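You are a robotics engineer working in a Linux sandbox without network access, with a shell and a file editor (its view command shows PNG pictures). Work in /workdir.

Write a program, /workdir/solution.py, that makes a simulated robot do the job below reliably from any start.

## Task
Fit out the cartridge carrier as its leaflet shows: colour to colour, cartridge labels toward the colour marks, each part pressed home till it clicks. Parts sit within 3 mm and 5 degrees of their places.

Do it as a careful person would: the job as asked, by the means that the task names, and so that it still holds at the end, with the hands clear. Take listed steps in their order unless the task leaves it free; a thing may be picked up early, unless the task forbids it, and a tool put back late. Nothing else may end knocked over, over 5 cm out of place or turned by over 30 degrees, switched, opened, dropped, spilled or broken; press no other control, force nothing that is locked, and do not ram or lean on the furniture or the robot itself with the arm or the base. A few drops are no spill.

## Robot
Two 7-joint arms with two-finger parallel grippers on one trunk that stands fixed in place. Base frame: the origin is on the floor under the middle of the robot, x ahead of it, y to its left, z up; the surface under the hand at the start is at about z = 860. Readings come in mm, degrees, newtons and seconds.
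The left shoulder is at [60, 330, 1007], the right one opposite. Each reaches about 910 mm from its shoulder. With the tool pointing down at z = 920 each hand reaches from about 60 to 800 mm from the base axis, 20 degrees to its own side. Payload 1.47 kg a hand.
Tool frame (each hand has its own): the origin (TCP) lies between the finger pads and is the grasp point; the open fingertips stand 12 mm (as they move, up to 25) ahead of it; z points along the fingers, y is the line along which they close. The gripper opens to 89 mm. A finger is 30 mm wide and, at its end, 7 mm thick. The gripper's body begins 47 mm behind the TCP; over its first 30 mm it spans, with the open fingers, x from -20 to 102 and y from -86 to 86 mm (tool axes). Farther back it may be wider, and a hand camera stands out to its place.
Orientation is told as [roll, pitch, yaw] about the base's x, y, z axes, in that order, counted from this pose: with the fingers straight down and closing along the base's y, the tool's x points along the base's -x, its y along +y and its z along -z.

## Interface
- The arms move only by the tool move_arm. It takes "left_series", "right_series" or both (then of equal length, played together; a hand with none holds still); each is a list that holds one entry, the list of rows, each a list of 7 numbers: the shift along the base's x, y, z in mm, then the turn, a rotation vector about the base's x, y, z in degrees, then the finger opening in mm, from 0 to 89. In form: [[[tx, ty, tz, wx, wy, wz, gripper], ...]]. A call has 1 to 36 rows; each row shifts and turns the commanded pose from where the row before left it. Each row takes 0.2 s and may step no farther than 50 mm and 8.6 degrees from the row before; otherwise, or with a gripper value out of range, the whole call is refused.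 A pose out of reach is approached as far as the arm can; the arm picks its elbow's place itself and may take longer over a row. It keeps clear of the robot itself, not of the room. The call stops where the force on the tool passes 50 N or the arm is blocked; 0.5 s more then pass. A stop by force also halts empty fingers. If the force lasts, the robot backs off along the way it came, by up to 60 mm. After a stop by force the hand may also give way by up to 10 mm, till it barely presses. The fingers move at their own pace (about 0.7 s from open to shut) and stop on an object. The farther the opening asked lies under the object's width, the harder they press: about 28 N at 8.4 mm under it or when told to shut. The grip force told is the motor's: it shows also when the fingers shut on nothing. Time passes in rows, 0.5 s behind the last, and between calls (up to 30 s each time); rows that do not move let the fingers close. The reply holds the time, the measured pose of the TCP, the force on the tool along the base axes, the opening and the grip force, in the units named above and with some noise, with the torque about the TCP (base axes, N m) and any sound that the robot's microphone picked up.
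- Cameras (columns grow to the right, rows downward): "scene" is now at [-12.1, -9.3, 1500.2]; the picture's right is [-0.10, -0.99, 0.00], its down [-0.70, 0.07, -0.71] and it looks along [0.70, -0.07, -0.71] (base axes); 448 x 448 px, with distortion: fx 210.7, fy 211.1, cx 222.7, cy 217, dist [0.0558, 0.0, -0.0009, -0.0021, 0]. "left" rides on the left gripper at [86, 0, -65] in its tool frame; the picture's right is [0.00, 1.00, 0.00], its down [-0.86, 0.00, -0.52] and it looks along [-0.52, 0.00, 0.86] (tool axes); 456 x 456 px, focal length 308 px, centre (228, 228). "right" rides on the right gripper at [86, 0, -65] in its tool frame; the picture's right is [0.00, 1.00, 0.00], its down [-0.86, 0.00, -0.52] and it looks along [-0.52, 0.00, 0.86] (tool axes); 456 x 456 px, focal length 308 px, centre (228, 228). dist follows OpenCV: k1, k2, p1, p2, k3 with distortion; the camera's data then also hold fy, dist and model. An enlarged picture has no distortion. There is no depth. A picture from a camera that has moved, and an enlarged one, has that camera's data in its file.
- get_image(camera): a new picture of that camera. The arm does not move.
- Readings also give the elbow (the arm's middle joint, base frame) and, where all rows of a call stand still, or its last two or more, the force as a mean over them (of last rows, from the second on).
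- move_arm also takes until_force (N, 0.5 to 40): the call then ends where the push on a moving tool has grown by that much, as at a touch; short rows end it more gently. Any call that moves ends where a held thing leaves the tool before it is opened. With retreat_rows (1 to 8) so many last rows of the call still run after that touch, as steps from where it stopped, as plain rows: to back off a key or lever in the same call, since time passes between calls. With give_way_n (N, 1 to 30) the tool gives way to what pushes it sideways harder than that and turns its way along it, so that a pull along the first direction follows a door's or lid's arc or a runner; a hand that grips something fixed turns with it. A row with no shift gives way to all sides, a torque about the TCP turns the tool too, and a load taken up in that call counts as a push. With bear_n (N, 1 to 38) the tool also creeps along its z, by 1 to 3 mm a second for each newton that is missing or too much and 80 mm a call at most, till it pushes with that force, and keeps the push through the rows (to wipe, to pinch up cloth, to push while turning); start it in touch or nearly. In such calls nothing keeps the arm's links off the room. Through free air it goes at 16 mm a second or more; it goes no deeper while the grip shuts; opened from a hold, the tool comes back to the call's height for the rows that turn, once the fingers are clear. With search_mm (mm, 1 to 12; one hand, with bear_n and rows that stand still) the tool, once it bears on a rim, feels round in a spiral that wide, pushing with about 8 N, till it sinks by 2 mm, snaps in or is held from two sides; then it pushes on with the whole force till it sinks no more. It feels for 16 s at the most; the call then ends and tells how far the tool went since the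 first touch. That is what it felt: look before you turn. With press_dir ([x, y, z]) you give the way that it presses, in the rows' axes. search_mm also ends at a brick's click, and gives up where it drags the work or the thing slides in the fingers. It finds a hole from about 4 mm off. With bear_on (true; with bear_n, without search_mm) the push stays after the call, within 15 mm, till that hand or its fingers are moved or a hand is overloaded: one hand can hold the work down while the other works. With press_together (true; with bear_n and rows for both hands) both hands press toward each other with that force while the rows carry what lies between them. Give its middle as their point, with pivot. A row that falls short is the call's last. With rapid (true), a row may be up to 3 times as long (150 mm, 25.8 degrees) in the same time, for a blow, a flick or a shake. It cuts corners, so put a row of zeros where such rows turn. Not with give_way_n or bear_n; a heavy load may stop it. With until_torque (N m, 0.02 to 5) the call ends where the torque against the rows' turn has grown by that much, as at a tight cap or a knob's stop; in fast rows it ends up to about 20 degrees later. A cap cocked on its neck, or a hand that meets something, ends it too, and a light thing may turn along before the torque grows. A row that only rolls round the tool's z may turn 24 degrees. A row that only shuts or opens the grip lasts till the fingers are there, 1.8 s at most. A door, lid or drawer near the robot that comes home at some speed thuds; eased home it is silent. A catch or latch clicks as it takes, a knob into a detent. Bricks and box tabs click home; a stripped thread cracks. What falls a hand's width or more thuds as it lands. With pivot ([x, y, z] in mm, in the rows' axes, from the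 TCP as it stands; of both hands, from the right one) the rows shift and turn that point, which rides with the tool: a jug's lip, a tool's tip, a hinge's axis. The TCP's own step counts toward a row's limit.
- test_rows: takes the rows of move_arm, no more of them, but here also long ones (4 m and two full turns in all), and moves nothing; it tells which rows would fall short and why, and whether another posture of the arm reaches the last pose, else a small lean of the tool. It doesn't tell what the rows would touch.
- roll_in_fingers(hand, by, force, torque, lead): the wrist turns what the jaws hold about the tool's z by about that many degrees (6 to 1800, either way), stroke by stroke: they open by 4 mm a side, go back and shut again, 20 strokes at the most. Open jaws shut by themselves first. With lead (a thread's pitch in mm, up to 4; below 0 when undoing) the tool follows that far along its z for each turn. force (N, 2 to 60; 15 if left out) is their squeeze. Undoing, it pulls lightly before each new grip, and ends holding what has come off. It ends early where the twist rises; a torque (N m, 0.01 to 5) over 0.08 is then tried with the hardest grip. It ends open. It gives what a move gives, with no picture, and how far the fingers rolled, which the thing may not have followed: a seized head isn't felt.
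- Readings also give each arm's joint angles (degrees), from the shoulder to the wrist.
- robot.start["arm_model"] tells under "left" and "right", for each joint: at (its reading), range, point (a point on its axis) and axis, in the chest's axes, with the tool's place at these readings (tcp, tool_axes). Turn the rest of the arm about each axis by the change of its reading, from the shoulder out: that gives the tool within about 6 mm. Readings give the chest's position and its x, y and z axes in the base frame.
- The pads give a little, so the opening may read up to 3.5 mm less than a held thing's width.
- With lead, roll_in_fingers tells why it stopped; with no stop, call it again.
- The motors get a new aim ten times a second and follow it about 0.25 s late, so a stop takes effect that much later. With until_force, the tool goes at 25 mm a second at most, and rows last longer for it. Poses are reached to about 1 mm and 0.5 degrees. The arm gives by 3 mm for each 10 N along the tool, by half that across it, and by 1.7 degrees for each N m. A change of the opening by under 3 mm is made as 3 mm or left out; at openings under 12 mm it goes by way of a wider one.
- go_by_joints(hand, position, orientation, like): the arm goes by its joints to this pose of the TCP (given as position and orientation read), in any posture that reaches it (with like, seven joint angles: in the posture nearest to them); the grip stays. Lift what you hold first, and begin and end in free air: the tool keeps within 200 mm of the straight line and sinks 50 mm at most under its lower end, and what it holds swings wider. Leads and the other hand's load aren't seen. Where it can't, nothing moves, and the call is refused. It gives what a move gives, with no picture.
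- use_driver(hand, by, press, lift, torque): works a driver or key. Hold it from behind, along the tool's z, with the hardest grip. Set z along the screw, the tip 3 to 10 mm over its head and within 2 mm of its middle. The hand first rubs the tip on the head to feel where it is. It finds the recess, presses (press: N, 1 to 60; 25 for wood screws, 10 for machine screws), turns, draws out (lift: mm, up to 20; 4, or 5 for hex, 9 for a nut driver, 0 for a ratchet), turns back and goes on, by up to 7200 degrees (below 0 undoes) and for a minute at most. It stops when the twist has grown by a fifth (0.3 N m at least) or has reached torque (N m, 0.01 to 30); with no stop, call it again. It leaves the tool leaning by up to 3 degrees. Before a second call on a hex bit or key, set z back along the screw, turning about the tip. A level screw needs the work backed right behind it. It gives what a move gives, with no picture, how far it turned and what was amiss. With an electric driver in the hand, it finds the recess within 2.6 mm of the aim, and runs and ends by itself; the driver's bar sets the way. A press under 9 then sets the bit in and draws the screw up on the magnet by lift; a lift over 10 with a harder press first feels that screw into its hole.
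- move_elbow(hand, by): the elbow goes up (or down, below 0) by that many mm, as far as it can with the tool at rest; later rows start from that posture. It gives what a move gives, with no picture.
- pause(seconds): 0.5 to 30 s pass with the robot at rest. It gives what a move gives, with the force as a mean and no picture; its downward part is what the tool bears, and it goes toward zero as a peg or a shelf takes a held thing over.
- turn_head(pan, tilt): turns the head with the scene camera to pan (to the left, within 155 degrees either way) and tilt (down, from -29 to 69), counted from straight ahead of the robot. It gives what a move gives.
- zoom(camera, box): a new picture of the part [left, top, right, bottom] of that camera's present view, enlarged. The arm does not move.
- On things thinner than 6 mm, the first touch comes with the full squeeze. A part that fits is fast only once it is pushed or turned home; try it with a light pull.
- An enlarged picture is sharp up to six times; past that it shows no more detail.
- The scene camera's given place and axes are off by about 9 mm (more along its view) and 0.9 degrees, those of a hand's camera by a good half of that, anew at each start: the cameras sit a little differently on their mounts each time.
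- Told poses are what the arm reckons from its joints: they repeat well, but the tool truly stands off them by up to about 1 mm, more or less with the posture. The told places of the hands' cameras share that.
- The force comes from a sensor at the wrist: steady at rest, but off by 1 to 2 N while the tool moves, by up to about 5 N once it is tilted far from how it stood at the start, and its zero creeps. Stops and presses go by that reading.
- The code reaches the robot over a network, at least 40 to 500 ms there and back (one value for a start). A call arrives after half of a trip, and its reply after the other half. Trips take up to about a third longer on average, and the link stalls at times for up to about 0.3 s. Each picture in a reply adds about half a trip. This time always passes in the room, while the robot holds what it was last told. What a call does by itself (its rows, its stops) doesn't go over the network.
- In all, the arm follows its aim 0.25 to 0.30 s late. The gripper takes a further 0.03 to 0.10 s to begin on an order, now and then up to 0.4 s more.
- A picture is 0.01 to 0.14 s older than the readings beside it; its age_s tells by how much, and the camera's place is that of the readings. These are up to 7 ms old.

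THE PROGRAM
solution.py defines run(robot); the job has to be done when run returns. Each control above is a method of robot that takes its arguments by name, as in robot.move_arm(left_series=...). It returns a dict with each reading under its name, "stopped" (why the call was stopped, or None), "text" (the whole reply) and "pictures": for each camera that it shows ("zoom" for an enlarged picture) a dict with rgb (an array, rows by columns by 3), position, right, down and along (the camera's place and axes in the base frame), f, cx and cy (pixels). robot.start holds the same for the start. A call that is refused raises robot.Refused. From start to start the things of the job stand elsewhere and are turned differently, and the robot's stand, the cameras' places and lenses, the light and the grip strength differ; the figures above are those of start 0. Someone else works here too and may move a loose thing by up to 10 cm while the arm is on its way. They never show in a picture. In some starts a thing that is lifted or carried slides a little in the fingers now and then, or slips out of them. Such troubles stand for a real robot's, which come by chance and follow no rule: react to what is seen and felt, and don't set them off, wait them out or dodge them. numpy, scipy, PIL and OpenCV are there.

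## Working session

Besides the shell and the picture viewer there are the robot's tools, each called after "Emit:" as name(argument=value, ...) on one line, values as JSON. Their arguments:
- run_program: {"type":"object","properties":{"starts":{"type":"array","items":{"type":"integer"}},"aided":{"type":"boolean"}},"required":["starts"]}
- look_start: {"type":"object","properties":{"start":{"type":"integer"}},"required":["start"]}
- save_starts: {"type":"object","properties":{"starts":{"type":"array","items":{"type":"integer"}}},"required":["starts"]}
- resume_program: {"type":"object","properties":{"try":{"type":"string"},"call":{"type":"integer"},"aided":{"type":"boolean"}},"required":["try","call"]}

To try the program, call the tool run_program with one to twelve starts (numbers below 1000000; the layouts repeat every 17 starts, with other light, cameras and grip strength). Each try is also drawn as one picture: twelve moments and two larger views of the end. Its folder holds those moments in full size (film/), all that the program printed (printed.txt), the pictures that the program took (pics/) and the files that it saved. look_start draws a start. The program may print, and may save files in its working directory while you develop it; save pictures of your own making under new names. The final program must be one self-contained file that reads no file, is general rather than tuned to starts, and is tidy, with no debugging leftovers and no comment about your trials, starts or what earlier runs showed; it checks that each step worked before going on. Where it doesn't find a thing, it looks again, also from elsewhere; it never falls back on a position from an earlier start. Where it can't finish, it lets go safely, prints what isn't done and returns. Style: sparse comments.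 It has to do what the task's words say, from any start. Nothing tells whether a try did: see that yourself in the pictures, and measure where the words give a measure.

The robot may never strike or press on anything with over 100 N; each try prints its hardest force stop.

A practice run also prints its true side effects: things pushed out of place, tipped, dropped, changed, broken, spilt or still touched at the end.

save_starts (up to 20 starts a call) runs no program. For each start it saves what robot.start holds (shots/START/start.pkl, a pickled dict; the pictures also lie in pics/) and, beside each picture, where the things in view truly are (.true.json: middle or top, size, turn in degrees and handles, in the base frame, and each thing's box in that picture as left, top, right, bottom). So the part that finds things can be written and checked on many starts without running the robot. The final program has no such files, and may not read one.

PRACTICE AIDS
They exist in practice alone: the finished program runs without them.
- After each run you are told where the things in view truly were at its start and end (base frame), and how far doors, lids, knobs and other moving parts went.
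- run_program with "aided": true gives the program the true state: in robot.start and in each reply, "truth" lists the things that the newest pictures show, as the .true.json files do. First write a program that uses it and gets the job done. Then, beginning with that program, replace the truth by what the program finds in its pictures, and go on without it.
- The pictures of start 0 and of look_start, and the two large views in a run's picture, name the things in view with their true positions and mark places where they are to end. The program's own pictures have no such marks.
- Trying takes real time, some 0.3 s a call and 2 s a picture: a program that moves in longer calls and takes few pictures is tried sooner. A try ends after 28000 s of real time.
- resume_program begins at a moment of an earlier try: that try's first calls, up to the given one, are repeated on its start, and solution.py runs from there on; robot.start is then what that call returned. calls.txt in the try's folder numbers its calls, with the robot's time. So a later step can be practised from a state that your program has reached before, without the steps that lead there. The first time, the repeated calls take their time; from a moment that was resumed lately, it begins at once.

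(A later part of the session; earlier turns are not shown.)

```bash
cd /workdir && cat src/45_bench.py src/50_arm.py
```

```text
class Bench:
    """What is known to lie where."""

    def __init__(self, carrier):
        self.carrier = carrier
        self.table = carrier[2, 3] + TABLE_TOP
        self.parts = kit()
        self.cloths = []

    def level(self, P):
        return self.table - TABLE_TOP * (off_board(apply(inverse(self.carrier), P)) < 0)

    def levels(self, p, radius):
        out = off_board(apply(inverse(self.carrier), p))
        return [self.table - TABLE_TOP] * int(out < radius) + [self.table] * int(out > -radius)

    def pose(self, part):
        return self.carrier @ part.seat if part.seated else part.T

    def others(self, *but):
        placed = [(p.shape, self.pose(p)) for p in self.parts if p not in but and self.pose(p) is not None]
        return placed + [(cloth, self.carrier) for cloth in self.cloths]

    def around(self, p, *but):
        return [(shape, T) for shape, T in self.others(*but) + [(CARRIER, self.carrier)]
                if shape.depth(apply(inverse(T), p[None]))[0] < 130]

    def study(self, view):
        view.colours = Colours(view, self.carrier)
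        return view

    def find_cloths(self, views):
        xs, ys = np.arange(-360, 220, 5), np.arange(-620, 620, 5)
        grid = apply(self.carrier, np.stack(np.meshgrid(xs, ys, [4], indexing='ij'), -1)[:, :, 0])
        seen = teal = 0
        for v in views:
            uv = v.project(grid)
            k = sample(v.colours.open, uv) * v.within(uv)
            seen, teal = seen + k, teal + k * sample(np.uint8(v.colours.cloth), uv)
        count, labels, stats, _ = cv2.connectedComponentsWithStats(np.uint8(teal > 0.4 * seen))
        self.cloths = []
        for i in [i for i in range(1, count) if stats[i, 4] > 80]:
            hull = cv2.fillConvexPoly(np.zeros(labels.shape, np.uint8), cv2.convexHull(cv2.findNonZero(np.uint8(labels == i))), 1)
            boxes = []
            for top, inset in ((20, 1), (55, 11)):
                inner = cv2.erode(hull, np.ones((inset, inset), np.uint8))
                for j in range(0, len(xs), 4):
                    y = ys[inner[j:j + 4].any(0)]
                    if len(y):
                        boxes.append((xs[j] - 5, xs[j] + 20, y[0] - 6, y[-1] + 6, TABLE_TOP, top))
            self.cloths.append(Shape(boxes, step=4))

    def search(self, part, views):
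        """Looks for the part all over these pictures."""
        best = 0.25, None
        for p, radius in Finder(part, views, self.others(part)).glimpses(self.table + 3):
            rays = [unit(v.T[:3, 3] - p) for v in views]
            rank = [v.scale(p) * v.clear(p[None] + 5 * Z, [(CARRIER, self.carrier)])[0] * (0.4 if ray[2] > 0.975 else 1)
                    for v, ray in zip(views, rays)]
            use = [views[i] for i in np.argsort(rank)[::-1][:3] if rank[i] > 0]
            if use and best[0] < 0.62:
                finder = Finder(part, use, self.around(p, part))
                best = max(best, finder.recognise(p, radius, self.levels(p, 12)), key=first)
        part.T = best[1]
        return best[0]

    def take_stock(self, views):
        loose = [p for p in self.parts if not p.seated]
        for part in loose:
            part.T = None
        for part in sorted(loose, key=lambda p: (p.kind == 'connector', p.colour in ('black', 'grey'), -p.size[0] * p.size[1])):
            part.score = self.search(part, views)


# ---------------------------------------------------------------- arms

class Trouble(Exception):
    """A step went wrong in a way that a fresh look and another go may mend."""


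class Kinematics:
    REST = np.radians([20, 10, 0, 90, 0, 85, 0])
    WEIGHT = np.array([0.5, 0.5, 0.8, 0.2, 0.8, 0.3, 0.2])

    def __init__(self, model, chest):
        self.at, self.limit = np.radians(model['at']), np.radians(model['range'])
        self.point = apply(chest, model['point'])
        self.axis = unit(np.array(model['axis']) @ chest[:3, :3].T)
        self.tool = chest @ frame(Rotation.from_matrix(np.array(model['tool_axes']).T).as_matrix(), model['tcp'])
        self.cross = np.array([np.cross(np.eye(3), a) for a in self.axis])

    def forward(self, q):
        """Tool poses, joint points and joint axes for rows of joint angles."""
        n = len(q)
        R, t = np.tile(np.eye(3), (n, 1, 1)), np.zeros((n, 3))
        P, A, T = np.zeros((n, 7, 3)), np.zeros((n, 7, 3)), np.tile(np.eye(4), (n, 1, 1))
        for j, K in enumerate(self.cross):
            d = (q[:, j] - self.at[j])[:, None, None]
            P[:, j], A[:, j] = R @ self.point[j] + t, R @ self.axis[j]
            R = R @ (np.eye(3) + np.sin(d) * K + (1 - np.cos(d)) * (K @ K))
            t = P[:, j] - R @ self.point[j]
        T[:, :3, :3], T[:, :3, 3] = R, t
        return T @ self.tool, P, A

    def descend(self, goals, q, rounds=36):
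        middle, half = self.limit.mean(1), np.ptp(self.limit, axis=1) / 2
        for i in range(rounds):
            T, P, A = self.forward(q)
            twist = Rotation.from_matrix(goals[:, :3, :3] @ T[:, :3, :3].transpose(0, 2, 1)).as_rotvec()
            e = np.c_[(goals - T)[:, :3, 3] / 300, twist]
            Jt = np.concatenate([np.cross(A, T[:, None, :3, 3] - P) / 300, A], 2)
            J = Jt.transpose(0, 2, 1)
            ease = -(0.5 * ((q - middle) / half) ** 7 + 0.25 * self.WEIGHT * (q - self.REST)) * (i < rounds - 7)
            dq = Jt @ np.linalg.solve(J @ Jt + 2e-3 * np.eye(6), e[..., None] - J @ ease[..., None])
            dq = dq[..., 0] + ease
            q = np.clip(q + dq / np.maximum(1, 2 * np.abs(dq).max(1))[:, None], *self.limit.T)
        return q, 300 * norm(e), P

    def solve(self, goals, surface):
        """The easiest posture for each tool pose, and its cost (infinite where there is none)."""
        seeds = self.REST + np.radians([[0, 0, 0, 0, a, 0, b] for a in (-50, 50) for b in (-120, 0, 120)])
        n, m = len(goals), len(seeds)
        q, miss, P = self.descend(np.repeat(goals, m, 0), np.tile(seeds, (n, 1)))
        room = np.degrees(np.minimum(q - self.limit[:, 0], self.limit[:, 1] - q))
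        cost = (self.WEIGHT * (q - self.REST) ** 2).sum(1) + (np.maximum(40 - room, 0) ** 2).sum(1) / 150
        bad = (miss > 2) | (room.min(1) < 12) | (q[:, 3] < 0.6) | (np.abs(q[:, 5]) < 0.25)
        bad |= (P[:, 3, 2] < surface + 200) | (P[:, 5, 2] < surface + 80) | (P[:, 5, 0] < 170)
        cost = np.where(bad, np.inf, cost).reshape(n, m)
        best = np.arange(n), cost.argmin(1)
        return q.reshape(n, m, 7)[best], cost[best]


class Arm:
    def __init__(self, robot, hand):
        self.robot, self.hand = robot, hand
        self.side = 1 if hand == 'left' else -1
        chest = frame(np.array(robot.start['chest axes']).T, robot.start['chest position'])
        self.kin = Kinematics(robot.start['arm_model'][hand], chest)
        self.mount = np.eye(4)
        self.asked = 89.0
        self.surface = 860.0
        self.read(robot.start)

    def read(self, reply):
        roll, pitch, yaw = reply[self.hand + '_orientation']
        self.T = frame(tool_axes(yaw, pitch, roll), reply[self.hand + '_position'])
        self.q = np.radians(reply[self.hand + '_joint angles'])
        self.width, self.force = reply[self.hand + '_width'], np.array(reply[self.hand + '_ft_force'])
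        self.reply = reply
        return reply

    def play(self, steps, **options):
        rows = [[*map(float, s), float(self.asked)] for s in steps]
        for i in range(0, len(rows), 36):
            reply = self.read(self.robot.move_arm(**{self.hand + '_series': [rows[i:i + 36]]}, **options))
            if reply['stopped']:
                break
        return reply

    def follow(self, poses, step=35.0, rest=0, **options):
        steps, last = [], self.T
        for T in poses:
            d = gap(last, T)
            n = int(max(norm(d[:3]) / step, norm(d[3:]) / 8)) + 1
            steps += [d / n] * n
            last = T
        return self.play(steps + [np.zeros(6)] * rest, **options)

    def go(self, poses, load=None):
        """A move through free air."""
        width = self.width
        reply = self.follow(poses, step=30 if load else 45)
        if load and self.width < width - 4:
            load[0].T = self.T @ load[1]
            raise Trouble('it slipped out of the fingers')

    def at(self, T):
        miss = gap(self.T, T)
        return norm(miss[:3]) < 3 and norm(miss[3:]) < 2

    def reach(self, poses, surface):
        """Postures for the way in to each of these poses, and their costs."""
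        q, cost = self.kin.solve(np.array(poses), surface)
        q, miss, _ = self.kin.descend(np.array([way_in(T)[0] for T in poses]), q, 12)
        return q, np.where((miss < 2) & (q[:, 3] > 0.5), cost, np.inf)

    def spin_to(self, q):
        """How far the tool turns about the vertical on the way to this posture."""
        yaws = np.unwrap([lean_and_yaw(T)[1] for T in self.kin.forward(np.linspace(self.q, q, 16))[0]], period=360)
        return yaws[-1] - yaws[0]

    def grip(self, opening):
        self.asked = float(np.clip(opening, 0, 89))
        return self.play([np.zeros(6)] * 2)

    def by_joints(self, T, q):
        angles = Rotation.from_matrix(T[:3, :3] @ DOWN).as_euler('xyz', degrees=True)
        return self.read(self.robot.go_by_joints(hand=self.hand, position=T[:3, 3].tolist(),
                                                 orientation=angles.tolist(), like=np.degrees(q).tolist()))

    def picture(self, zoom=1.0, at=None):
        """A picture enlarged so many times, about the point at or else above the fingers."""
        size = int(456 / min(max(zoom, 1), 6))
        centre = np.array([228.0, 0.0])
        if at is not None:
            d = apply(inverse(self.T @ CAMERA @ self.mount), at)
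            centre = 228 + 308 * d[:2] / max(d[2], 1)
        left, top = (int(v) for v in np.clip(centre - size / 2, 0, 456 - size))
        if size == 456:
            picture = self.robot.get_image(camera=self.hand)['pictures'][self.hand]
        else:
            picture = self.robot.zoom(camera=self.hand, box=[left, top, left + size, top + size])['pictures']['zoom']
        return View(picture, self.hand, self.mount, self.width)
```

```bash
cd /workdir && cat src/60_plan.py src/70_job.py; cat dev/build.sh dev/debug.py dev/tools.py dev/t.sh
```

```text
# ---------------------------------------------------------------- planning

# How each kind of part is held to be fitted: the camera's side, the width, and where the fingertips' middle lies.
FITTING = {'head': (X, 44, (0, 0, 9)), 'sensor': (-Y, 16, (0, 0, 11.5)), 'cartridge': (-Y, 50, (0, -7, 26)),
           'connector': (-Y, 13, (0, -3, 3)), 'bar': (-Y, 14, (0, 6.5, 7))}
LOWEST_TOOL = 24


class Room:
    """Points on everything that a hand has to keep off."""

    def __init__(self, bench, *but):
        self.bench = bench
        fixed = np.vstack([CARRIER.skin[CARRIER.skin[:, 2] > 2], NEST.skin, RIM.skin, SHELF_EDGE])
        self.points = np.vstack([apply(bench.carrier, fixed)] + [apply(T, s.skin) for s, T in bench.others(*but)])

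    def clearance(self, shape, T, most=12.0):
        corners = apply(T, shape.corners)
        near = ((self.points > corners.min(0) - most) & (self.points < corners.max(0) + most)).all(1)
        P = apply(inverse(T), self.points[near])
        for lo, hi in zip(shape.lo, shape.hi):
            most = min(most, np.maximum(lo - P, P - hi).max(1).min(initial=most))
        return min(most, SHELF.depth(apply(inverse(self.bench.carrier), corners)).min())

    def height(self, shape, T):
        corners = apply(T, shape.corners)
        return (corners[:, 2] - self.bench.level(corners)).min()


def way_in(T):
    """Poses that lead to T: along the fingers, then straight down."""
    return [shifted(T, 25 * Z - 50 * T[:3, 2]), shifted(T, 25 * Z), T]


def route(start, end, spin):
    """Poses on a straight line, whose turn about the vertical comes nearest to spin degrees."""
    (lean0, yaw0), (lean1, yaw1) = lean_and_yaw(start), lean_and_yaw(end)
    yaw1 += 360 * np.round((spin - yaw1 + yaw0) / 360)
    n = int(max(norm(gap(start, end)[:3]) / 30, (abs(yaw1 - yaw0) + norm(lean1 - lean0)) / 7.5)) + 2
    return [frame(turn(lean) @ tool_axes(yaw), p) for lean, yaw, p in
            zip(np.linspace(lean0, lean1, n), np.linspace(yaw0, yaw1, n), np.linspace(start[:3, 3], end[:3, 3], n))]


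def lean_and_yaw(T):
    lean = unit(np.cross(-Z, T[:3, 2])) * np.degrees(np.arccos(np.clip(-T[2, 2], -1, 1)))
    R = turn(-lean) @ T[:3, :3] @ DOWN
    return lean, np.degrees(np.arctan2(R[1, 0], R[0, 0]))


class Grasp:
    """A tool pose on a part: to 'fit' it, to 'stand' it up or to 'shift' it elsewhere."""

    def __init__(self, aim, pose, T, width, cost=0.0):
        self.aim, self.T, self.width, self.cost = aim, T, width, cost
        self.held = inverse(T) @ pose
        self.opening = self.arm = self.q = None


def fitting_grasps(part):
    if part.T[2, 2] < 0.97:
        return
    camera, width, tips = FITTING[part.kind]
    hold = frame(np.column_stack([camera, np.cross(-Z, camera), -Z]), tips + tip(width) * Z)
    for yaw in range(0, 360, {'cartridge': 360, 'connector': 30}.get(part.kind, 180)):
        pose = part.T @ frame(turn(Z, yaw))
        yield Grasp('fit', pose, pose @ hold, width)


def jaw_lines(part):
    R = part.T[:3, :3]
    if part.kind != 'connector':
        return [(s * R[:, i], width) for i, width in enumerate([*part.size[:2], 2 * part.middle[2]])
                for s in (1, -1) if abs(R[2, i]) < 0.3 and width < 60]
    if R[2, 2] > 0.9:
        return [(turn(Z, a) @ X, 13) for a in range(0, 360, 30)]
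    return [(s * unit(np.cross(Z, R[:, 2])), 13) for s in (1, -1)]


def side_grasp(aim, part, bench, y, width, lean, offset, rise=0.0):
    """The grasp that closes along y, as deep as the ground allows, if the pads then hold enough of the part."""
    if part.kind == 'connector':
        core = apply(part.T, np.linspace(Z, 13 * Z, 13))
    else:
        core = apply(part.T, part.face.skin if part.kind != 'head' else part.shape.skin)
    side = unit(np.cross(Z, y))
    R = turn(y, -lean) @ np.column_stack([side, y, np.cross(side, y)])
    tips = core.mean(0) + offset * side
    corners = tips + np.array([(a, b * (width / 2 + 12), 0) for a in (-15, 15) for b in (-1, 1)]) @ R.T
    drop = (corners[:, 2] - bench.level(corners)).min() - (0.6 if part.kind == 'connector' else 1.5)
    T = frame(R, tips - (min(drop, tips[2] - core[:, 2].max() + 20) - rise) * Z - tip(width) * R[:, 2])
    P = apply(inverse(T), core)
    share = ((np.abs(P[:, 0]) < 14) & (P[:, 2] < tip(width) - 1.5)).mean()
    if share > {'connector': 0.5, 'bar': 0.08}.get(part.kind, 0.13):
        yield Grasp(aim, part.T, T, width, abs(lean) / 30 * (aim == 'shift') + abs(offset) / 10 - 2 * share)


def standing_grasps(part, bench):
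    """Grasps of a lying part with the camera toward its top, so that it stands once the tool lies low."""
    up = part.T[:3, 2]
    if up[2] > 0.9:
        return
    for y, width in jaw_lines(part):
        if up[2] < -0.9 or unit(np.cross(Z, y)) @ up > 0.7:
            rises = np.degrees(np.arcsin(up[2])) * (up[2] > -0.9)
            if part.kind == 'connector':
                options = [(np.clip(LOWEST_TOOL - rises, -10, most), offset, extra)
                           for most, offset, extra in ((10, 8.5, 0), (6, 8.5, 0.5), (10, 11, 0.5))]
            else:
                options = [(LOWEST_TOOL + more - rises, offset, abs(more) / 10)
                           for more in (1, -5, 10) for offset in ((4, 10) if part.kind == 'cartridge' else (3.5,))]
            for lean, offset, extra in options:
                for grasp in side_grasp('stand', part, bench, y, width, lean, offset):
                    grasp.cost += extra
                    yield grasp


def shifting_grasps(part, bench):
    for y, width in jaw_lines(part):
        for lean in (0, 15, -15, 30, -30, 45, -45):
            for offset, rise in ((0, 0), (8, 0), (-8, 0), (14, 0), (-14, 0), (0, 7)):
                yield from side_grasp('shift', part, bench, y, width, lean, offset, rise)


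def choose_grasp(grasps, part, arms, room):
    """The best of these grasps that an arm reaches without touching anything."""
    free = []
    nipple = apply(part.T, part.shape.skin[part.shape.skin[:, 2] > 45])
    for g in grasps:
        for spare in (14, 9, 6):
            g.opening = g.width + spare
            shape = hand(g.opening)
            margin = room.clearance(shape, g.T, 6)
            if margin > 1.2:
                break
        if margin > 1.2 and room.height(shape, g.T) > 0.2 \
                and hand(g.width).depth(apply(inverse(g.T), nipple)).min(initial=9) > 1 \
                and min(room.clearance(shape, T, 6) for T in [shifted(g.T, 10 * Z)] + way_in(g.T)[:2]) > 1.2:
            g.cost += (6 - margin) / 3 + (14 - spare) / 4
            free.append(g)
    options = []
    for arm in arms if free else ():
        q, cost = arm.reach([g.T for g in free], room.bench.table)
        options += [(c + g.cost, g, arm, q) for c, g, q in zip(cost, free, q) if np.isfinite(c)]
    if options:
        _, grasp, arm, q = min(options, key=first)
        grasp.arm, grasp.q = arm, q
        return grasp


def choose_place(grasp, part, room):
    """A tool pose and posture for putting the held part down on the free table in front of the board."""
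    bench, arm = room.bench, grasp.arm
    R = grasp.T[:3, :3]
    rest = R @ grasp.held[:3, :3]
    if grasp.aim == 'stand':
        up = rest[:, 2] if rest[2, 2] > -0.9 else unit(R[:, 0] * [1, 1, 0])
        steep = max(np.degrees(np.arcsin(-R[:, 2] @ up)), LOWEST_TOOL)
        R = turn(Y, 90 - steep) @ DOWN
    else:
        i = np.abs(rest[2]).argmax()
        if part.kind != 'connector':
            R = turn(np.degrees(np.cross(rest[:, i] * np.sign(rest[2, i]), Z))) @ R
    spots = apply(bench.carrier, [(x, y, TABLE_TOP) for x in (-215, -255, -290) for y in range(-270, 200, 45)])
    room_for = np.array([norm((room.points - p)[:, :2]).min() for p in spots]) - part.size.max() / 2
    spots, room_for = spots[np.argsort(-room_for)[:20]], np.sort(room_for)[::-1][:20]
    poses, costs = [], []
    for p, spare in zip(spots, room_for):
        for yaw in range(0, 360, 30):
            T = frame(turn(Z, yaw) @ R)
            pose = T @ grasp.held
            low = apply(pose, part.shape.corners)[:, 2].min()
            poses.append(shifted(T, p - np.r_[part.centre(pose)[:2], low]))
            costs.append(max(70 - spare, 0) / 15 + norm(p - grasp.T[:3, 3]) / 300 + max(p[1], 0) / 100)
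    q, cost = arm.reach(poses, bench.table)
    shape = hand(grasp.width + 20)
    for i in np.argsort(cost + costs):
        if np.isfinite(cost[i]) and min(room.clearance(shape, T, 20) for T in way_in(poses[i])) > 15:
            return poses[i], q[i]
    raise Trouble('no room on the table')


# ---------------------------------------------------------------- the job

class Job:
    def __init__(self, robot):
        self.robot = robot
        self.left, self.right = self.arms = Arm(robot, 'left'), Arm(robot, 'right')
        self.bench = Bench(frame(None, [600, 0, self.right.surface - TABLE_TOP]))
        self.located = False
        self.working = None

    # ---- moving

    def travel(self, arm, T, q, load=None):
        """Up, across and down to T, with the part and its pose in the hand as the load."""
        if self.working not in (None, arm):
            self.park(self.working)
        self.working = arm
        room = Room(self.bench, *(load or ())[:1])
        shapes = [(hand(arm.asked if load is None else arm.width), np.eye(4))]
        if load:
            shapes.append((Shape([np.c_[load[0].shape.corners.min(0), load[0].shape.corners.max(0)].ravel()]), load[1]))
        path = route(arm.T, T, arm.spin_to(q))
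        lows = np.array([min(room.height(s, U @ H) for s, H in shapes) for U in path])
        for least in (62, 85, 110, 140):
            high = [shifted(U, max(least - low, 0) * Z) for U, low in zip(path, lows)]
            if all(room.clearance(s, U @ H) > 8 for U in high[::2] for s, H in shapes):
                break
        arm.go(high + [T], load)
        if not arm.at(T) or (load is None and np.abs(arm.q - q).max() > 0.7):
            arm.go([shifted(arm.T, max(135 - min(room.height(s, arm.T @ H) for s, H in shapes), 0) * Z)], load)
            arm.by_joints(shifted(T, max(135 - lows[-1], 0) * Z), q)
            arm.go([T], load)
        if not arm.at(T):
            raise Trouble('the arm falls short')

    def park(self, arm):
        self.working = arm
        T = frame(tool_axes(180), [330, 420 * arm.side, self.bench.table + 260])
        self.travel(arm, T, arm.kin.solve(T[None], self.bench.table)[0][0])
        self.working = None

    def look(self, arm, p, far, zoom, yaw=None, unlike=(), part=None):
        """A picture of the place p, best from the side that yaw names and from another than the views unlike."""
        out = unit((p - arm.kin.point[0]) * [1, 1, 0])
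        options = [(turn(np.cross(out, Z), lean) @ tool_axes(a), a, lean)
                   for lean in (0, 12, 25, 40) for a in range(0, 360, 30)]
        poses = np.array([frame(R, p - R @ apply(CAMERA, far * Z)) for R, _, _ in options])
        q, cost = arm.kin.solve(poses, self.bench.table)
        room, others = Room(self.bench), self.bench.around(p, part)
        ring = p + 8 * np.array([X, -X, Y, -Y])
        for i in np.flatnonzero(np.isfinite(cost)):
            eye = apply(poses[i], CAMERA[:3, 3])
            ray = unit(eye - p)
            steep = np.degrees(np.arccos(ray[2]))
            cost[i] += max(20 - steep, steep - 40, 0) / 3 + options[i][2] / 25
            cost[i] += np.abs(q[i] - arm.q).sum() / 4 if yaw is None else abs((options[i][1] - yaw + 180) % 360 - 180) / 10
            cost[i] += sum(max(0.6 - norm(ray - unit(v.T[:3, 3] - p)), 0) * 20 for v in unlike)
            if part:
                cost[i] += 8 * sum(s.hides(apply(inverse(T), eye), apply(inverse(T), ring)).mean() for s, T in others)
        for i in np.argsort(cost):
            if np.isfinite(cost[i]) and room.clearance(hand(89), poses[i], 30) > 20:
                if arm.asked < 89:
                    arm.grip(89)
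                self.travel(arm, poses[i], q[i])
                return arm.picture(zoom, p if zoom > 1.2 else None)
        raise Trouble('no view of the place')

    def nearer(self, p):
        return self.left if p[1] > 20 else self.right

    # ---- finding things

    def find_board(self):
        """The board's middle and turn, from the head's camera."""
        for pan, tilt in ((0, 45), (-25, 45), (25, 45), (0, 55)):
            self.robot.turn_head(pan=pan, tilt=tilt)
            view = View(self.robot.zoom(camera='scene', box=[64, 44, 384, 364])['pictures']['zoom'], None, np.eye(4), 0)
            tint = np.log(view.img[..., ::2] + 8) - np.log(view.img[..., 1:2] + 8)
            xs, ys = np.arange(150, 1000, 4), np.arange(-700, 700, 4)
            uv = view.project(np.stack(np.meshgrid(xs, ys, [self.bench.carrier[2, 3]]), -1)[:, :, 0])
            off = sample(tint, uv) - MAT_TINT
            green = np.uint8((np.abs(off[..., 0] - 0.03) < 0.17) & (np.abs(off[..., 1] + 0.05) < 0.2) & view.within(uv))
            green = cv2.morphologyEx(green, cv2.MORPH_OPEN, np.ones((5, 5), np.uint8))
            for outline in cv2.findContours(green, cv2.RETR_EXTERNAL, cv2.CHAIN_APPROX_NONE)[0]:
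                middle, size, yaw = cv2.minAreaRect(outline)
                if np.abs(4 * np.sort(size) - 2 * BOARD_SIZE + 10).max() < 45:
                    yaw = (yaw + 90 * (size[0] > size[1]) + 90) % 180 - 90
                    return np.r_[4 * np.array(middle) + [xs[0], ys[0]], self.bench.carrier[2, 3]], yaw
        raise Trouble('the board is not in sight')

    def set_up(self):
        """Finds the carrier, and with it and the fingers how the hand cameras really sit."""
        bench = self.bench
        for arm in self.arms:
            self.park(arm)
        middle, yaw = self.find_board()
        guesses = [frame(turn(Z, a), middle) @ frame(None, [*-BOARD, 0]) for a in (yaw, yaw + 180)]
        bench.carrier = guesses[0]
        sightings, tips = [], []
        for arm in self.arms:
            for side, far in ((180, 280), (-90 * arm.side, 270), (0, 290)):
                view = self.look(arm, apply(bench.carrier, 25 * Z), far, 1.3 if guesses else 1.6, side)
                if side == 180:
                    arm.grip(36)
                    share, p = sight_fingers(arm.picture(1.7, apply(arm.T, 12 * Z)))
                    if share > 0.3:
                        tips.append((arm.hand, p))
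                        arm.mount = frame(None, apply(inverse(CAMERA), 12 * Z) - p)
                        view.T = view.told @ arm.mount
                tries = [register(CARRIER, T, view, 30) for T in guesses] or [(bench.carrier, 0)]
                T, share = register(CARRIER, max(tries, key=lambda t: t[1])[0], view, 8)
                if share > 0.3:
                    sightings.append((view, T))
                    if guesses:
                        bench.carrier, guesses = frame(turn(Z, lean_and_yaw(T @ frame(DOWN))[1]), T[:3, 3]), []
            if sum(view.hand == arm.hand for view, _ in sightings) < 2:
                raise Trouble('the carrier is not in sight')
        mounts, bench.carrier = calibrate(sightings, bench.carrier, tips)
        bench.table = bench.carrier[2, 3] + TABLE_TOP
        for arm in self.arms:
            arm.mount = mounts[arm.hand]

    def survey(self):
        views = []
        for arm in sorted(self.arms, key=lambda a: a is not self.working):
            for x, y, yaw in ((-10, 20, 180), (-10, 250, 180), (-50, 250, 0), (-50, 20, 0), (-230, 130, 0)):
                p = apply(self.bench.carrier, [x, 15 + y * arm.side, 0])
                views.append(self.bench.study(self.look(arm, p, 330, 1.1, yaw)))
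        self.bench.find_cloths(views)
        self.bench.take_stock(views)

    def inspect(self, part, radius=20):
        """A close look from two sides at where the part should be; tells whether it is there."""
        bench, p, views = self.bench, part.centre(), []
        arm = self.working if self.working and abs(p[1]) < 90 and p[0] < 550 else self.nearer(p)
        while len(views) < 3:
            views.append(bench.study(self.look(arm, p, 205, 1.2 if part.kind == 'bar' else 2, None, views, part)))
            score, T = Finder(part, views, bench.around(p, part)).recognise(p, radius, bench.levels(p, 12))
            if score < 0.2:
                return False
            if len(views) > 1 and score > 0.4:
                break
        part.T, part.views = T, views
        for other in bench.parts:
            if other is not part and not other.seated and other.T is not None and norm(other.centre() - p) < 65:
                score, T = Finder(other, views, bench.around(p, other)).settle(other.T)
                if score > 0.5:
                    other.T = T
        return True

    def locate(self, part):
        if part.T is not None:
            if self.inspect(part):
                return
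            p = part.centre()
            views = []
            for _ in range(2):
                views.append(self.bench.study(self.look(self.nearer(p), p, 320, 1, None, views)))
            if self.bench.search(part, views) > 0.3 and self.inspect(part):
                return
        self.survey()
        if part.T is None or not self.inspect(part):
            raise Trouble('not found')

    # ---- handling

    def plan(self, part, room, aims=('fit', 'stand', 'shift')):
        for aim, grasps, arms in (('fit', fitting_grasps(part), [self.right]),
                                  ('stand', standing_grasps(part, self.bench), self.arms),
                                  ('shift', shifting_grasps(part, self.bench), self.arms)):
            grasp = aim in aims and choose_grasp(grasps, part, arms, room)
            if grasp:
                return grasp

    def pick(self, part, grasp):
        arm, bench = grasp.arm, self.bench
        self.travel(arm, way_in(grasp.T)[0], grasp.q)
        p = part.centre()
        view = bench.study(arm.picture(1 if part.kind == 'bar' else 1.6, p))
        finder = Finder(part, [view], bench.around(p, part))
        T = fit(part.shape, part.T, [view], [2, 2, 0.3, 0.3, 0.3, 1], finder.others)[0]
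        if finder.cover(T) + 0.5 * finder.detail(T) < 0.25 or norm(part.centre(T) - p) > 3:
            raise Trouble('it is not where it was')
        goal = shifted(grasp.T, (part.centre(T) - p) * [1, 1, 0])
        arm.grip(grasp.opening)
        arm.follow(way_in(goal)[1:2], until_force=8)
        arm.follow([shifted(goal, 4 * Z)], until_force=6)
        if norm(arm.T[:3, 3] - goal[:3, 3]) > 6:
            raise Trouble('something is in the way of the fingers')
        feel = part.kind == 'connector' and grasp.aim != 'fit' and part.T[2, 2] < 0.9
        if arm.follow([shifted(goal, -1.5 * feel * Z)], step=0.8, until_force=4)['stopped']:
            arm.follow([shifted(arm.T, 0.6 * Z)])
        held = inverse(arm.T) @ goal @ grasp.held
        arm.grip(0)
        if not grasp.width - 5 < arm.width < grasp.width + 2:
            raise Trouble('the grip missed')
        grasp.held = shifted(held, [0, grasp.held[1, 3] - held[1, 3], 0])
        arm.go(way_in(arm.T)[1::-1], (part, grasp.held))

    def put_down(self, part, grasp, T, q):
        arm = grasp.arm
        self.travel(arm, way_in(T)[0], q, (part, grasp.held))
        arm.go([way_in(T)[1], shifted(T, 14 * Z)], (part, grasp.held))
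        if not arm.follow([shifted(T, 4 * Z)], step=3, until_force=4)['stopped']:
            arm.follow([shifted(T, -5 * Z)], step=0.8, until_force=3)
        part.T = arm.T @ grasp.held
        arm.grip(grasp.width + 20)
        arm.follow(way_in(arm.T)[1::-1], step=15)

    def aim(self, part, grasp, height):
        """Brings the held part to this height over its seat, by pictures of both."""
        arm, bench = grasp.arm, self.bench
        p = apply(arm.T, part.centre(grasp.held))
        close = arm.picture(np.clip(100 / part.size.max(), 1, 4), p)
        T, share = fit(part.shape, arm.T @ grasp.held, [close], [3, 0.3, 3, 0.3, 5, 0.3], axes=arm.T,
                       reaches=(3, 3, 2, 2, 1.2, 0.8, 0.5, 0.5, 0.3, 0.3))
        grasp.held = inverse(arm.T) @ T
        wide = arm.picture()
        seated = [(p.shape, bench.pose(p)) for p in bench.parts if p.seated]
        seen, share = fit(CARRIER, bench.carrier, [wide], [2, 2, 1, 0.1, 0.1, 1], seated + [(part.shape, T)])
        goal = seen @ part.seat @ inverse(grasp.held)
        arm.follow([shifted(goal, (arm.T - goal)[2, 3] * Z)])
        arm.follow([shifted(goal, height * Z)], until_force=6)
        return goal

    def insert(self, part, grasp):
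        arm, bench = grasp.arm, self.bench
        high, low = {'head': (45, 14), 'sensor': (30, 14), 'cartridge': (58, 25), 'connector': (30, 13), 'bar': (30, 14)}[part.kind]
        T = shifted(bench.carrier @ part.seat @ inverse(grasp.held), high * Z)
        self.travel(arm, T, arm.kin.solve(T[None], bench.table)[0][0], (part, grasp.held))
        self.aim(part, grasp, low)
        goal = self.aim(part, grasp, low)
        self.press(part, grasp, goal)
        part.seated = True
        arm.grip(grasp.width + 4)
        arm.follow([shifted(arm.T, 45 * Z)], step=15)

    def press(self, part, grasp, goal):
        arm = grasp.arm
        arm.follow([shifted(goal, -3 * Z)], step=1.5, until_force=5)
        for _ in range(8):
            reply = arm.play([np.r_[-1.0 * Z, 0, 0, 0]] + [np.zeros(6)] * 2)
            if 'click' in reply['text'] or arm.force[2] > 32:
                break

    def fit_part(self, part):
        for _ in range(6):
            self.locate(part)
            room = Room(self.bench, part)
            grasp = self.plan(part, room)
            if grasp is None:
                raise Trouble('no way to take it')
            place = None if grasp.aim == 'fit' else choose_place(grasp, part, room)
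            self.pick(part, grasp)
            if grasp.aim == 'fit':
                return self.insert(part, grasp)
            self.put_down(part, grasp, *place)

    def run(self):
        self.set_up()
        self.survey()
        for part in self.bench.parts:
            self.fit_part(part)
        self.park(self.working)


def run(robot):
    Job(robot).run()
#!/bin/bash
cd /workdir; if [ "$1" = final ]; then cat src/*.py > solution.py; else cat src/*.py dev/debug.py $1 > solution.py; fi; python3 -c "import ast;ast.parse(open('solution.py').read())"; wc -l solution.py


# ---- debug wrapper (dev only)
import pickle, time, traceback
np.set_printoptions(suppress=True, precision=1, linewidth=200)
LOG = open('log.txt', 'w'); N = [0]; T0 = time.time(); CALLS = [0]; SIM=[0]
def log(*a): print('[%d %.0f]' % (CALLS[0], SIM[0]), *a, file=LOG, flush=True)
class Spy:
    def __init__(s, r): s.r = r; s.start = r.start; s.Refused = r.Refused
    def __getattr__(s, k):
        f = getattr(s.r, k)
        def g(**a):
            CALLS[0] += 1
            out = f(**a); SIM[0] = out.get('time', SIM[0])
            if k == 'move_arm' and (out['stopped'] or 'sound' in out['text'].lower() or 'short' in out['text'] or VERBOSE[0]):
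                h = 'left' if 'left_series' in a else 'right'
                extra = [l for l in out['text'].splitlines() if not l.startswith(('left_', 'right_', 'chest', 'head', 'time'))]
                log('   move', h[0], {x: a[x] for x in a if 'series' not in x}, np.array(out[h + '_position']), 'F', np.array(out[h + '_ft_force']), 'w', out[h + '_width'], '|', ' '.join(extra)[:260])
            if k == 'go_by_joints': log('   by_joints', a['hand'], np.array(a['position']))
            return out
        return g
VERBOSE = [False]
def show(x):
    if isinstance(x, Part): return x.name
    if isinstance(x, Arm): return x.hand
    if isinstance(x, Grasp): return '<%s %s w%d o%s at %s lean %.0f yaw %.0f>' % (x.aim, x.arm and x.arm.hand, x.width, x.opening, x.T[:3, 3], norm(lean_and_yaw(x.T)[0]), lean_and_yaw(x.T)[1])
    if isinstance(x, np.ndarray) and x.shape == (4, 4): return 'T%s z%s' % (x[:3, 3], np.round(x[:3, 2], 2).tolist())
    if isinstance(x, (tuple, list)): return '(' + ', '.join(show(v) for v in x[:6]) + ')'
    if isinstance(x, (float, np.floating)): return '%.2f' % x
    if isinstance(x, (Room, View)): return ''
    return str(x)
def trace(owner, name, pre=False, post=True, verbose=False):
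    f = getattr(owner, name) if not isinstance(owner, dict) else owner[name]
    def g(*a, **k):
        b = a if isinstance(owner, dict) else a[1:]
        if pre: log(name, *[show(x) for x in b])
        old = VERBOSE[0]; VERBOSE[0] = verbose or old
        try: r = f(*a, **k)
        except Trouble as e:
            if not getattr(e, 'told', 0): log('TROUBLE in', name, e); e.told = 1
            raise
        finally: VERBOSE[0] = old
        if post: log(' ', name, *([] if pre else [show(x) for x in b if isinstance(x, Part)]), '->', show(r))
        return r
    if isinstance(owner, dict): owner[name] = g
    else: setattr(owner, name, g)
_picture = Arm.picture
def picture(self, *a, **k):
    v = _picture(self, *a, **k); N[0] += 1
    b = JOB[0].bench
    pickle.dump(dict(rgb=v.rgb, position=v.told[:3,3], right=v.told[:3,0], down=v.told[:3,1], along=v.told[:3,2], f=v.f, cx=v.c[0]+.5, cy=v.c[1]+.5, hand=self.hand, width=self.width, T=self.T, mount=self.mount, carrier=b.carrier, parts={p.name: (p.T, p.seated) for p in b.parts}), open('v%03d.pkl' % N[0], 'wb'))
    log('   pic', N[0], self.hand[0]); return v
Arm.picture = picture
_fit = fit
def fit(shape, T, views, *a, **k):
    U, m = _fit(shape, T, views, *a, **k)
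    if VERBOSE[0]: log('   fit', 'carrier' if shape is CARRIER else 'part', '%.2f' % m, np.round(gap(T, U), 2).tolist())
    return U, m
for n in ('find_board', 'inspect', 'plan'): trace(Job, n)
for n in ('survey', 'locate', 'pick', 'put_down', 'travel'): trace(Job, n, n != 'travel', False)
trace(Job, 'insert', True, False, True)
trace(Finder, 'recognise'); trace(Bench, 'search')
for n in ('register', 'sight_fingers', 'choose_place'): trace(globals(), n)
JOB = [None]
def run(robot):
    JOB[0] = job = Job(Spy(robot))
    try: job.run()
    except Exception: log(traceback.format_exc()); print(traceback.format_exc()[-600:])
    print('seated', sum(p.seated for p in job.bench.parts), 'calls', CALLS[0], 'sim', SIM[0], 'real %.0f' % (time.time() - T0))
import pickle, glob, sys, json, time
np.set_printoptions(suppress=True, precision=2, linewidth=200)
def load(f): return pickle.load(open(f,'rb'))
def draw(view, items, scale=2, others=()):
    im = cv2.resize(view.rgb[:,:,::-1], None, fx=scale, fy=scale, interpolation=cv2.INTER_CUBIC)
    for shape,T in items:
        O = view.outline(shape,T,[o for o in list(items)+list(others) if o[1] is not T])
        for u in (view.project(apply(T,O[:,:3]))+0.5)*scale-0.5:
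            cv2.circle(im,(int(u[0]*16),int(u[1]*16)),16,(255,255,0),-1,cv2.LINE_AA,4)
    return im
sys.path.insert(0,'/workdir/dev')
from mont import mont
class Fake:
    def __init__(s, n=0): s.start=load(f'/workdir/shots/{n}/start.pkl')
def V(f, M=None):
    p=load(f); return View(p,p['hand'],np.eye(4) if M is None else M[p['hand']],p['width'])
def truth(s):
    T={}
    for c in ('scene','left','right'):
        for t in json.load(open(f'/workdir/shots/{s}/pics/000_{c}.true.json'))['things']: T.setdefault(t['name'],t)
    return T
def tname(p): return {'head':'print head','sensor':'strip sensor','bar':'clamp bar'}.get(p.kind) or (p.colour+(' tube connector' if p.kind=='connector' else ' cartridge'))
#!/bin/bash
# run a dev script with all sources
cd /workdir; cat src/*.py dev/tools.py "$1" > /tmp/t_$$.py; shift; OMP_NUM_THREADS=1 OPENBLAS_NUM_THREADS=1 python3 /tmp/t_$$.py "$@"; rm /tmp/t_$$.py
```

```bash
cd /workdir; cat runs/009_start4/log.txt | grep -v ' pic ' | grep -v recognise | cut -c1-260 | tail -70
```

```text
[14 38]   register -> (T[573.2 -63.8 866.1] z[-0.01, -0.0, 1.0], 0.52)
[17 48]    by_joints left [ 330.  420. 1120.]
[22 54]   sight_fingers -> (0.83, [ -0.8  30.6 107.5])
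[22 54]   register -> (T[571.7 -65.9 867.6] z[0.0, 0.0, 1.0], 0.59)
[25 61]   register -> (T[571.2 -64.8 867. ] z[0.0, -0.0, 1.0], 0.56)
[28 71]   register -> (T[571.8 -64.5 867.7] z[-0.0, -0.0, 1.0], 0.58)
[28 71] survey
[49 121]   search white bar -> 0.86
[49 121]   search amber head -> 0.76
[49 121]   search blue cartridge -> 0.93
[49 121]   search pink cartridge -> 0.71
[49 121]   search yellow cartridge -> 0.58
[49 121]   search orange sensor -> 0.86
[49 121]   search black cartridge -> 0.81
[49 121]   search grey cartridge -> 1.02
[49 121]   search blue connector -> 0.88
[49 121]   search pink connector -> 0.86
[49 121]   search yellow connector -> 0.89
[49 121]   search black connector -> 0.69
[49 121]   search grey connector -> 0.42
[49 121] locate amber head
[52 149]    by_joints left [ 330.   420.  1120.3]
[56 156]    by_joints right [ 470.2 -221.8 1013.4]
[60 161]   inspect amber head -> True
[60 161]   plan amber head -> <fit right w44 o58 at [ 452.1 -231.8  898.4] lean 2 yaw -100>
[60 161] pick amber head <fit right w44 o58 at [ 452.1 -231.8  898.4] lean 2 yaw -100>
[68 177] insert amber head <fit right w44 o58 at [ 452.1 -231.8  898.4] lean 2 yaw -100>
[69 181]    move r {} [567.8 -49.8 947.4] F [-0.2  0.  -0.2] w 43.9 | right joints allow a turn about the tool's z of: [150.0, -210.0]
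[70 181]    fit part 0.66 [1.1, -0.68, -0.73, 0.33, -1.25, 0.11]
[71 181]    fit carrier 0.35 [-0.39, 0.02, 0.63, -0.05, 0.01, -0.02]
[72 182]    move r {} [566.3 -48.8 947. ] F [-0.1 -0.4 -0.2] w 43.9 | right joints allow a turn about the tool's z of: [150.0, -230.0]
[73 184]    move r {'until_force': 6} [566.1 -49.7 916.4] F [-0.2 -0.2 -0.4] w 43.9 | right joints allow a turn about the tool's z of: [180.0, -230.0]
[74 184]    fit part 0.44 [-1.07, -0.07, -0.3, 0.12, 1.94, -0.15]
[75 184]    fit carrier 0.38 [-0.52, 0.08, 0.76, -0.04, 0.06, -0.01]
[76 185]    move r {} [566.1 -48.7 916.4] F [ 0.2 -0.1 -0.5] w 43.9 | right joints allow a turn about the tool's z of: [180.0, -240.0]
[77 186]    move r {'until_force': 6} [565.7 -48.9 917.7] F [-0.2 -0.4 -0.5] w 43.9 | right joints allow a turn about the tool's z of: [180.0, -240.0]
[78 189]    move r {'until_force': 5} [565.6 -48.5 906.1] F [-0.7 -0.5  0.1] w 43.9 | right joints allow a turn about the tool's z of: [180.0, -240.0] stopped in row 12 (right hand): the force on the tool changed by as much as was asked; the commanded pose now
[79 190]    move r {} [566.2 -48.9 906.2] F [-1.9  0.5  2.5] w 43.9 | right joints allow a turn about the tool's z of: [180.0, -240.0]
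[80 192]    move r {} [566.2 -48.9 906.2] F [-2.2 -0.2  3.4] w 43.9 | right joints allow a turn about the tool's z of: [180.0, -240.0]
[81 193]    move r {} [565.6 -49.2 905.5] F [-3.9 -0.8  4.6] w 43.9 | right joints allow a turn about the tool's z of: [180.0, -240.0]
[82 194]    move r {} [565.4 -49.3 905.1] F [-5.4 -1.6  6.1] w 43.9 | right joints allow a turn about the tool's z of: [180.0, -240.0]
[83 195]    move r {} [565.4 -49.2 905.1] F [-6.2 -1.9  7.5] w 43.9 | right joints allow a turn about the tool's z of: [180.0, -240.0]
[84 197]    move r {} [565.4 -49.2 905. ] F [-7.1 -2.4  9. ] w 43.9 | right joints allow a turn about the tool's z of: [180.0, -240.0]
[85 198]    move r {} [565.4 -49.2 905. ] F [-8.1 -2.8 10.8] w 43.9 | right joints allow a turn about the tool's z of: [180.0, -240.0]
[86 199]    move r {} [565.2 -49.  905.1] F [-8.5 -3.2 12. ] w 43.9 | right joints allow a turn about the tool's z of: [180.0, -240.0]
[87 201]    move r {} [565.4 -49.4 904.7] F [-0.2  0.2 -0.2] w 47.9 | right joints allow a turn about the tool's z of: [180.0, -240.0]
[88 202]    move r {} [566.4 -49.8 943.3] F [-0.2 -0.1 -0.4] w 47.9 | right joints allow a turn about the tool's z of: [150.0, -230.0]
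[88 202] locate orange sensor
[93 210]   inspect orange sensor -> True
[93 210]   plan orange sensor -> <shift right w20 o34.0 at [ 502.4 -135.2  893.3] lean 1 yaw 163>
[93 210]   choose_place orange sensor -> (T[317.1 -20.  887.8] z[-0.01, -0.01, -1.0], [ 0.7 -0.2  0.2  2.3  0.   1.1  0.1])
[93 210] pick orange sensor <shift right w20 o34.0 at [ 502.4 -135.2  893.3] lean 1 yaw 163>
[100 227] TROUBLE in pick the grip missed
[100 227] Traceback (most recent call last):
  File "solution.py", line 1394, in run
    try: job.run()
         ~~~~~~~^^
  File "solution.py", line 1322, in run
    self.fit_part(part)
    ~~~~~~~~~~~~~^^^^^^
  File "solution.py", line 1313, in fit_part
    self.pick(part, grasp)
    ~~~~~~~~~^^^^^^^^^^^^^
  File "solution.py", line 1365, in g
    try: r = f(*a, **k)
             ~^^^^^^^^^
  File "solution.py", line 1255, in pick
    raise Trouble('the grip missed')
<run_path>.Trouble: the grip missed
```

```bash
cd /workdir && ls runs/009_start4 | head -80; tail -40 runs/009_start4/calls.txt | cut -c1-250; ls shots; cat shots/4/pics/000_right.true.json | head -c 2500
```

```text
calls.txt
film
film.png
log.txt
pics
printed.txt
solution.py
v001.pkl
v002.pkl
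v003.pkl
v004.pkl
v005.pkl
v006.pkl
v007.pkl
v008.pkl
v009.pkl
v010.pkl
v011.pkl
v012.pkl
v013.pkl
v014.pkl
v015.pkl
v016.pkl
v017.pkl
v018.pkl
v019.pkl
v020.pkl
v021.pkl
v022.pkl
v023.pkl
v024.pkl
v025.pkl
v026.pkl
v027.pkl
v028.pkl
61 166.8 s move_arm
62 166.8 s zoom
63 168.6 s move_arm
64 171.2 s move_arm
65 172.7 s move_arm
66 174.4 s move_arm
67 176.2 s move_arm
68 177.4 s move_arm
69 180.9 s move_arm
70 181.0 s zoom
71 181.2 s get_image
72 182.2 s move_arm
73 184.1 s move_arm
74 184.1 s zoom
75 184.3 s get_image
76 185.3 s move_arm
77 186.1 s move_arm
78 189.1 s move_arm
79 190.3 s move_arm
80 191.6 s move_arm
81 192.8 s move_arm
82 194.1 s move_arm
83 195.3 s move_arm
84 196.6 s move_arm
85 197.8 s move_arm
86 199.0 s move_arm
87 200.6 s move_arm
88 202.1 s move_arm
89 203.8 s move_arm
90 205.7 s move_arm
91 205.7 s zoom
92 210.3 s move_arm
93 210.3 s zoom
94 218.5 s move_arm
95 218.6 s zoom
96 220.2 s move_arm
97 222.9 s move_arm
98 224.4 s move_arm
99 226.0 s move_arm
100 227.4 s move_arm
0
1
10
11
12
13
14
15
16
2
3
4
5
6
7
8
9
{"time_s": 0.0, "things": [{"name": "print head", "centre": [452.0, -231.0, 874.0], "size": [44.0, 28.0, 16.0], "yaw": 169.0, "tilt": 0, "foot_top_z": [866.0, 882.0], "box": [144, 197, 173, 239]}, {"name": "strip sensor", "centre": [502.0, -135.0, 874.0], "size": [20.0, 16.0, 24.0], "yaw": 72.0, "tilt": 90, "foot_top_z": [866.0, 882.0], "box": [231, 241, 252, 267]}, {"name": "black cartridge", "centre": [525.0, 72.0, 879.0], "size": [26.0, 50.0, 52.0], "yaw": 94.0, "tilt": 90, "foot_top_z": [866.0, 892.0], "box": [381, 252, 440, 294]}, {"name": "grey cartridge", "centre": [469.0, 67.0, 875.0], "size": [18.0, 50.0, 52.0], "yaw": 23.0, "tilt": 90, "foot_top_z": [866.0, 884.0], "box": [386, 209, 445, 255]}, {"name": "blue cartridge", "centre":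 [468.0, 214.0, 875.0], "size": [18.0, 50.0, 52.0], "yaw": -108.0, "tilt": 90, "foot_top_z": [866.0, 884.0]}, {"name": "pink cartridge", "centre": [690.0, 80.0, 872.0], "size": [18.0, 50.0, 52.0], "yaw": 0.0, "tilt": 83, "foot_top_z": [860.0, 884.0]}, {"name": "yellow cartridge", "centre": [634.0, 168.0, 875.0], "size": [18.0, 50.0, 52.0], "yaw": -1.0, "tilt": 90, "foot_top_z": [866.0, 884.0], "box": [421, 312, 456, 348]}, {"name": "black tube connector", "centre": [499.0, -341.0, 872.0], "size": [13.0, 13.0, 25.0], "yaw": -30.0, "tilt": 94, "foot_top_z": [865.0, 880.0], "box": [68, 240, 82, 259]}, {"name": "grey tube connector", "centre": [687.0, -277.0, 866.0], "size": [13.0, 13.0, 25.0], "yaw": -45.0, "tilt": 94, "foot_top_z": [858.0, 874.0], "box": [140, 343, 157, 354]}, {"name": "blue tube connector", "centre": [446.0, -177.0, 872.0], "size": [13.0, 13.0, 25.0], "yaw": -154.0, "tilt": 94, "foot_top_z": [865.0, 880.0], "box": [199, 203, 215, 225]}, {"name": "pink tube connector", "centre": [545.0, -210.0, 872.0], "size": [13.0, 13.0, 25.0], "yaw": -171.0, "tilt": 94, "foot_top_z": [865.0, 880.0], "box": [178, 271, 190, 291]}, {"name": "yellow tube connector", "centre": [614.0, -228.0, 872.0], "size": [13.0, 13.0, 25.0], "yaw": -44.0, "tilt": 94, "foot_top_z": [865.0, 880.0], "box": [168, 309, 183, 322]}, {"name": "clamp bar", "centre": [468.0, -50.0, 872.0], "size": [152.0, 14.0, 12.0], "yaw": -90.0, "tilt": 0, "foot_top_z": [866.0, 878.0], "box": [249, 222, 382, 237]}, {"name": "green job board", "centre": [546.0, -50.0, 867.0], "size": [620.0, 250.0, 15.0], "yaw": -90.0, "tilt": 0, "foot_top_z": [860.0, 875.0], "box": [40, 188, 456, 343]}, {"name": "carrier body", "centre": [571.0, -65.0, 903.0], "size": [190.0, 74
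```

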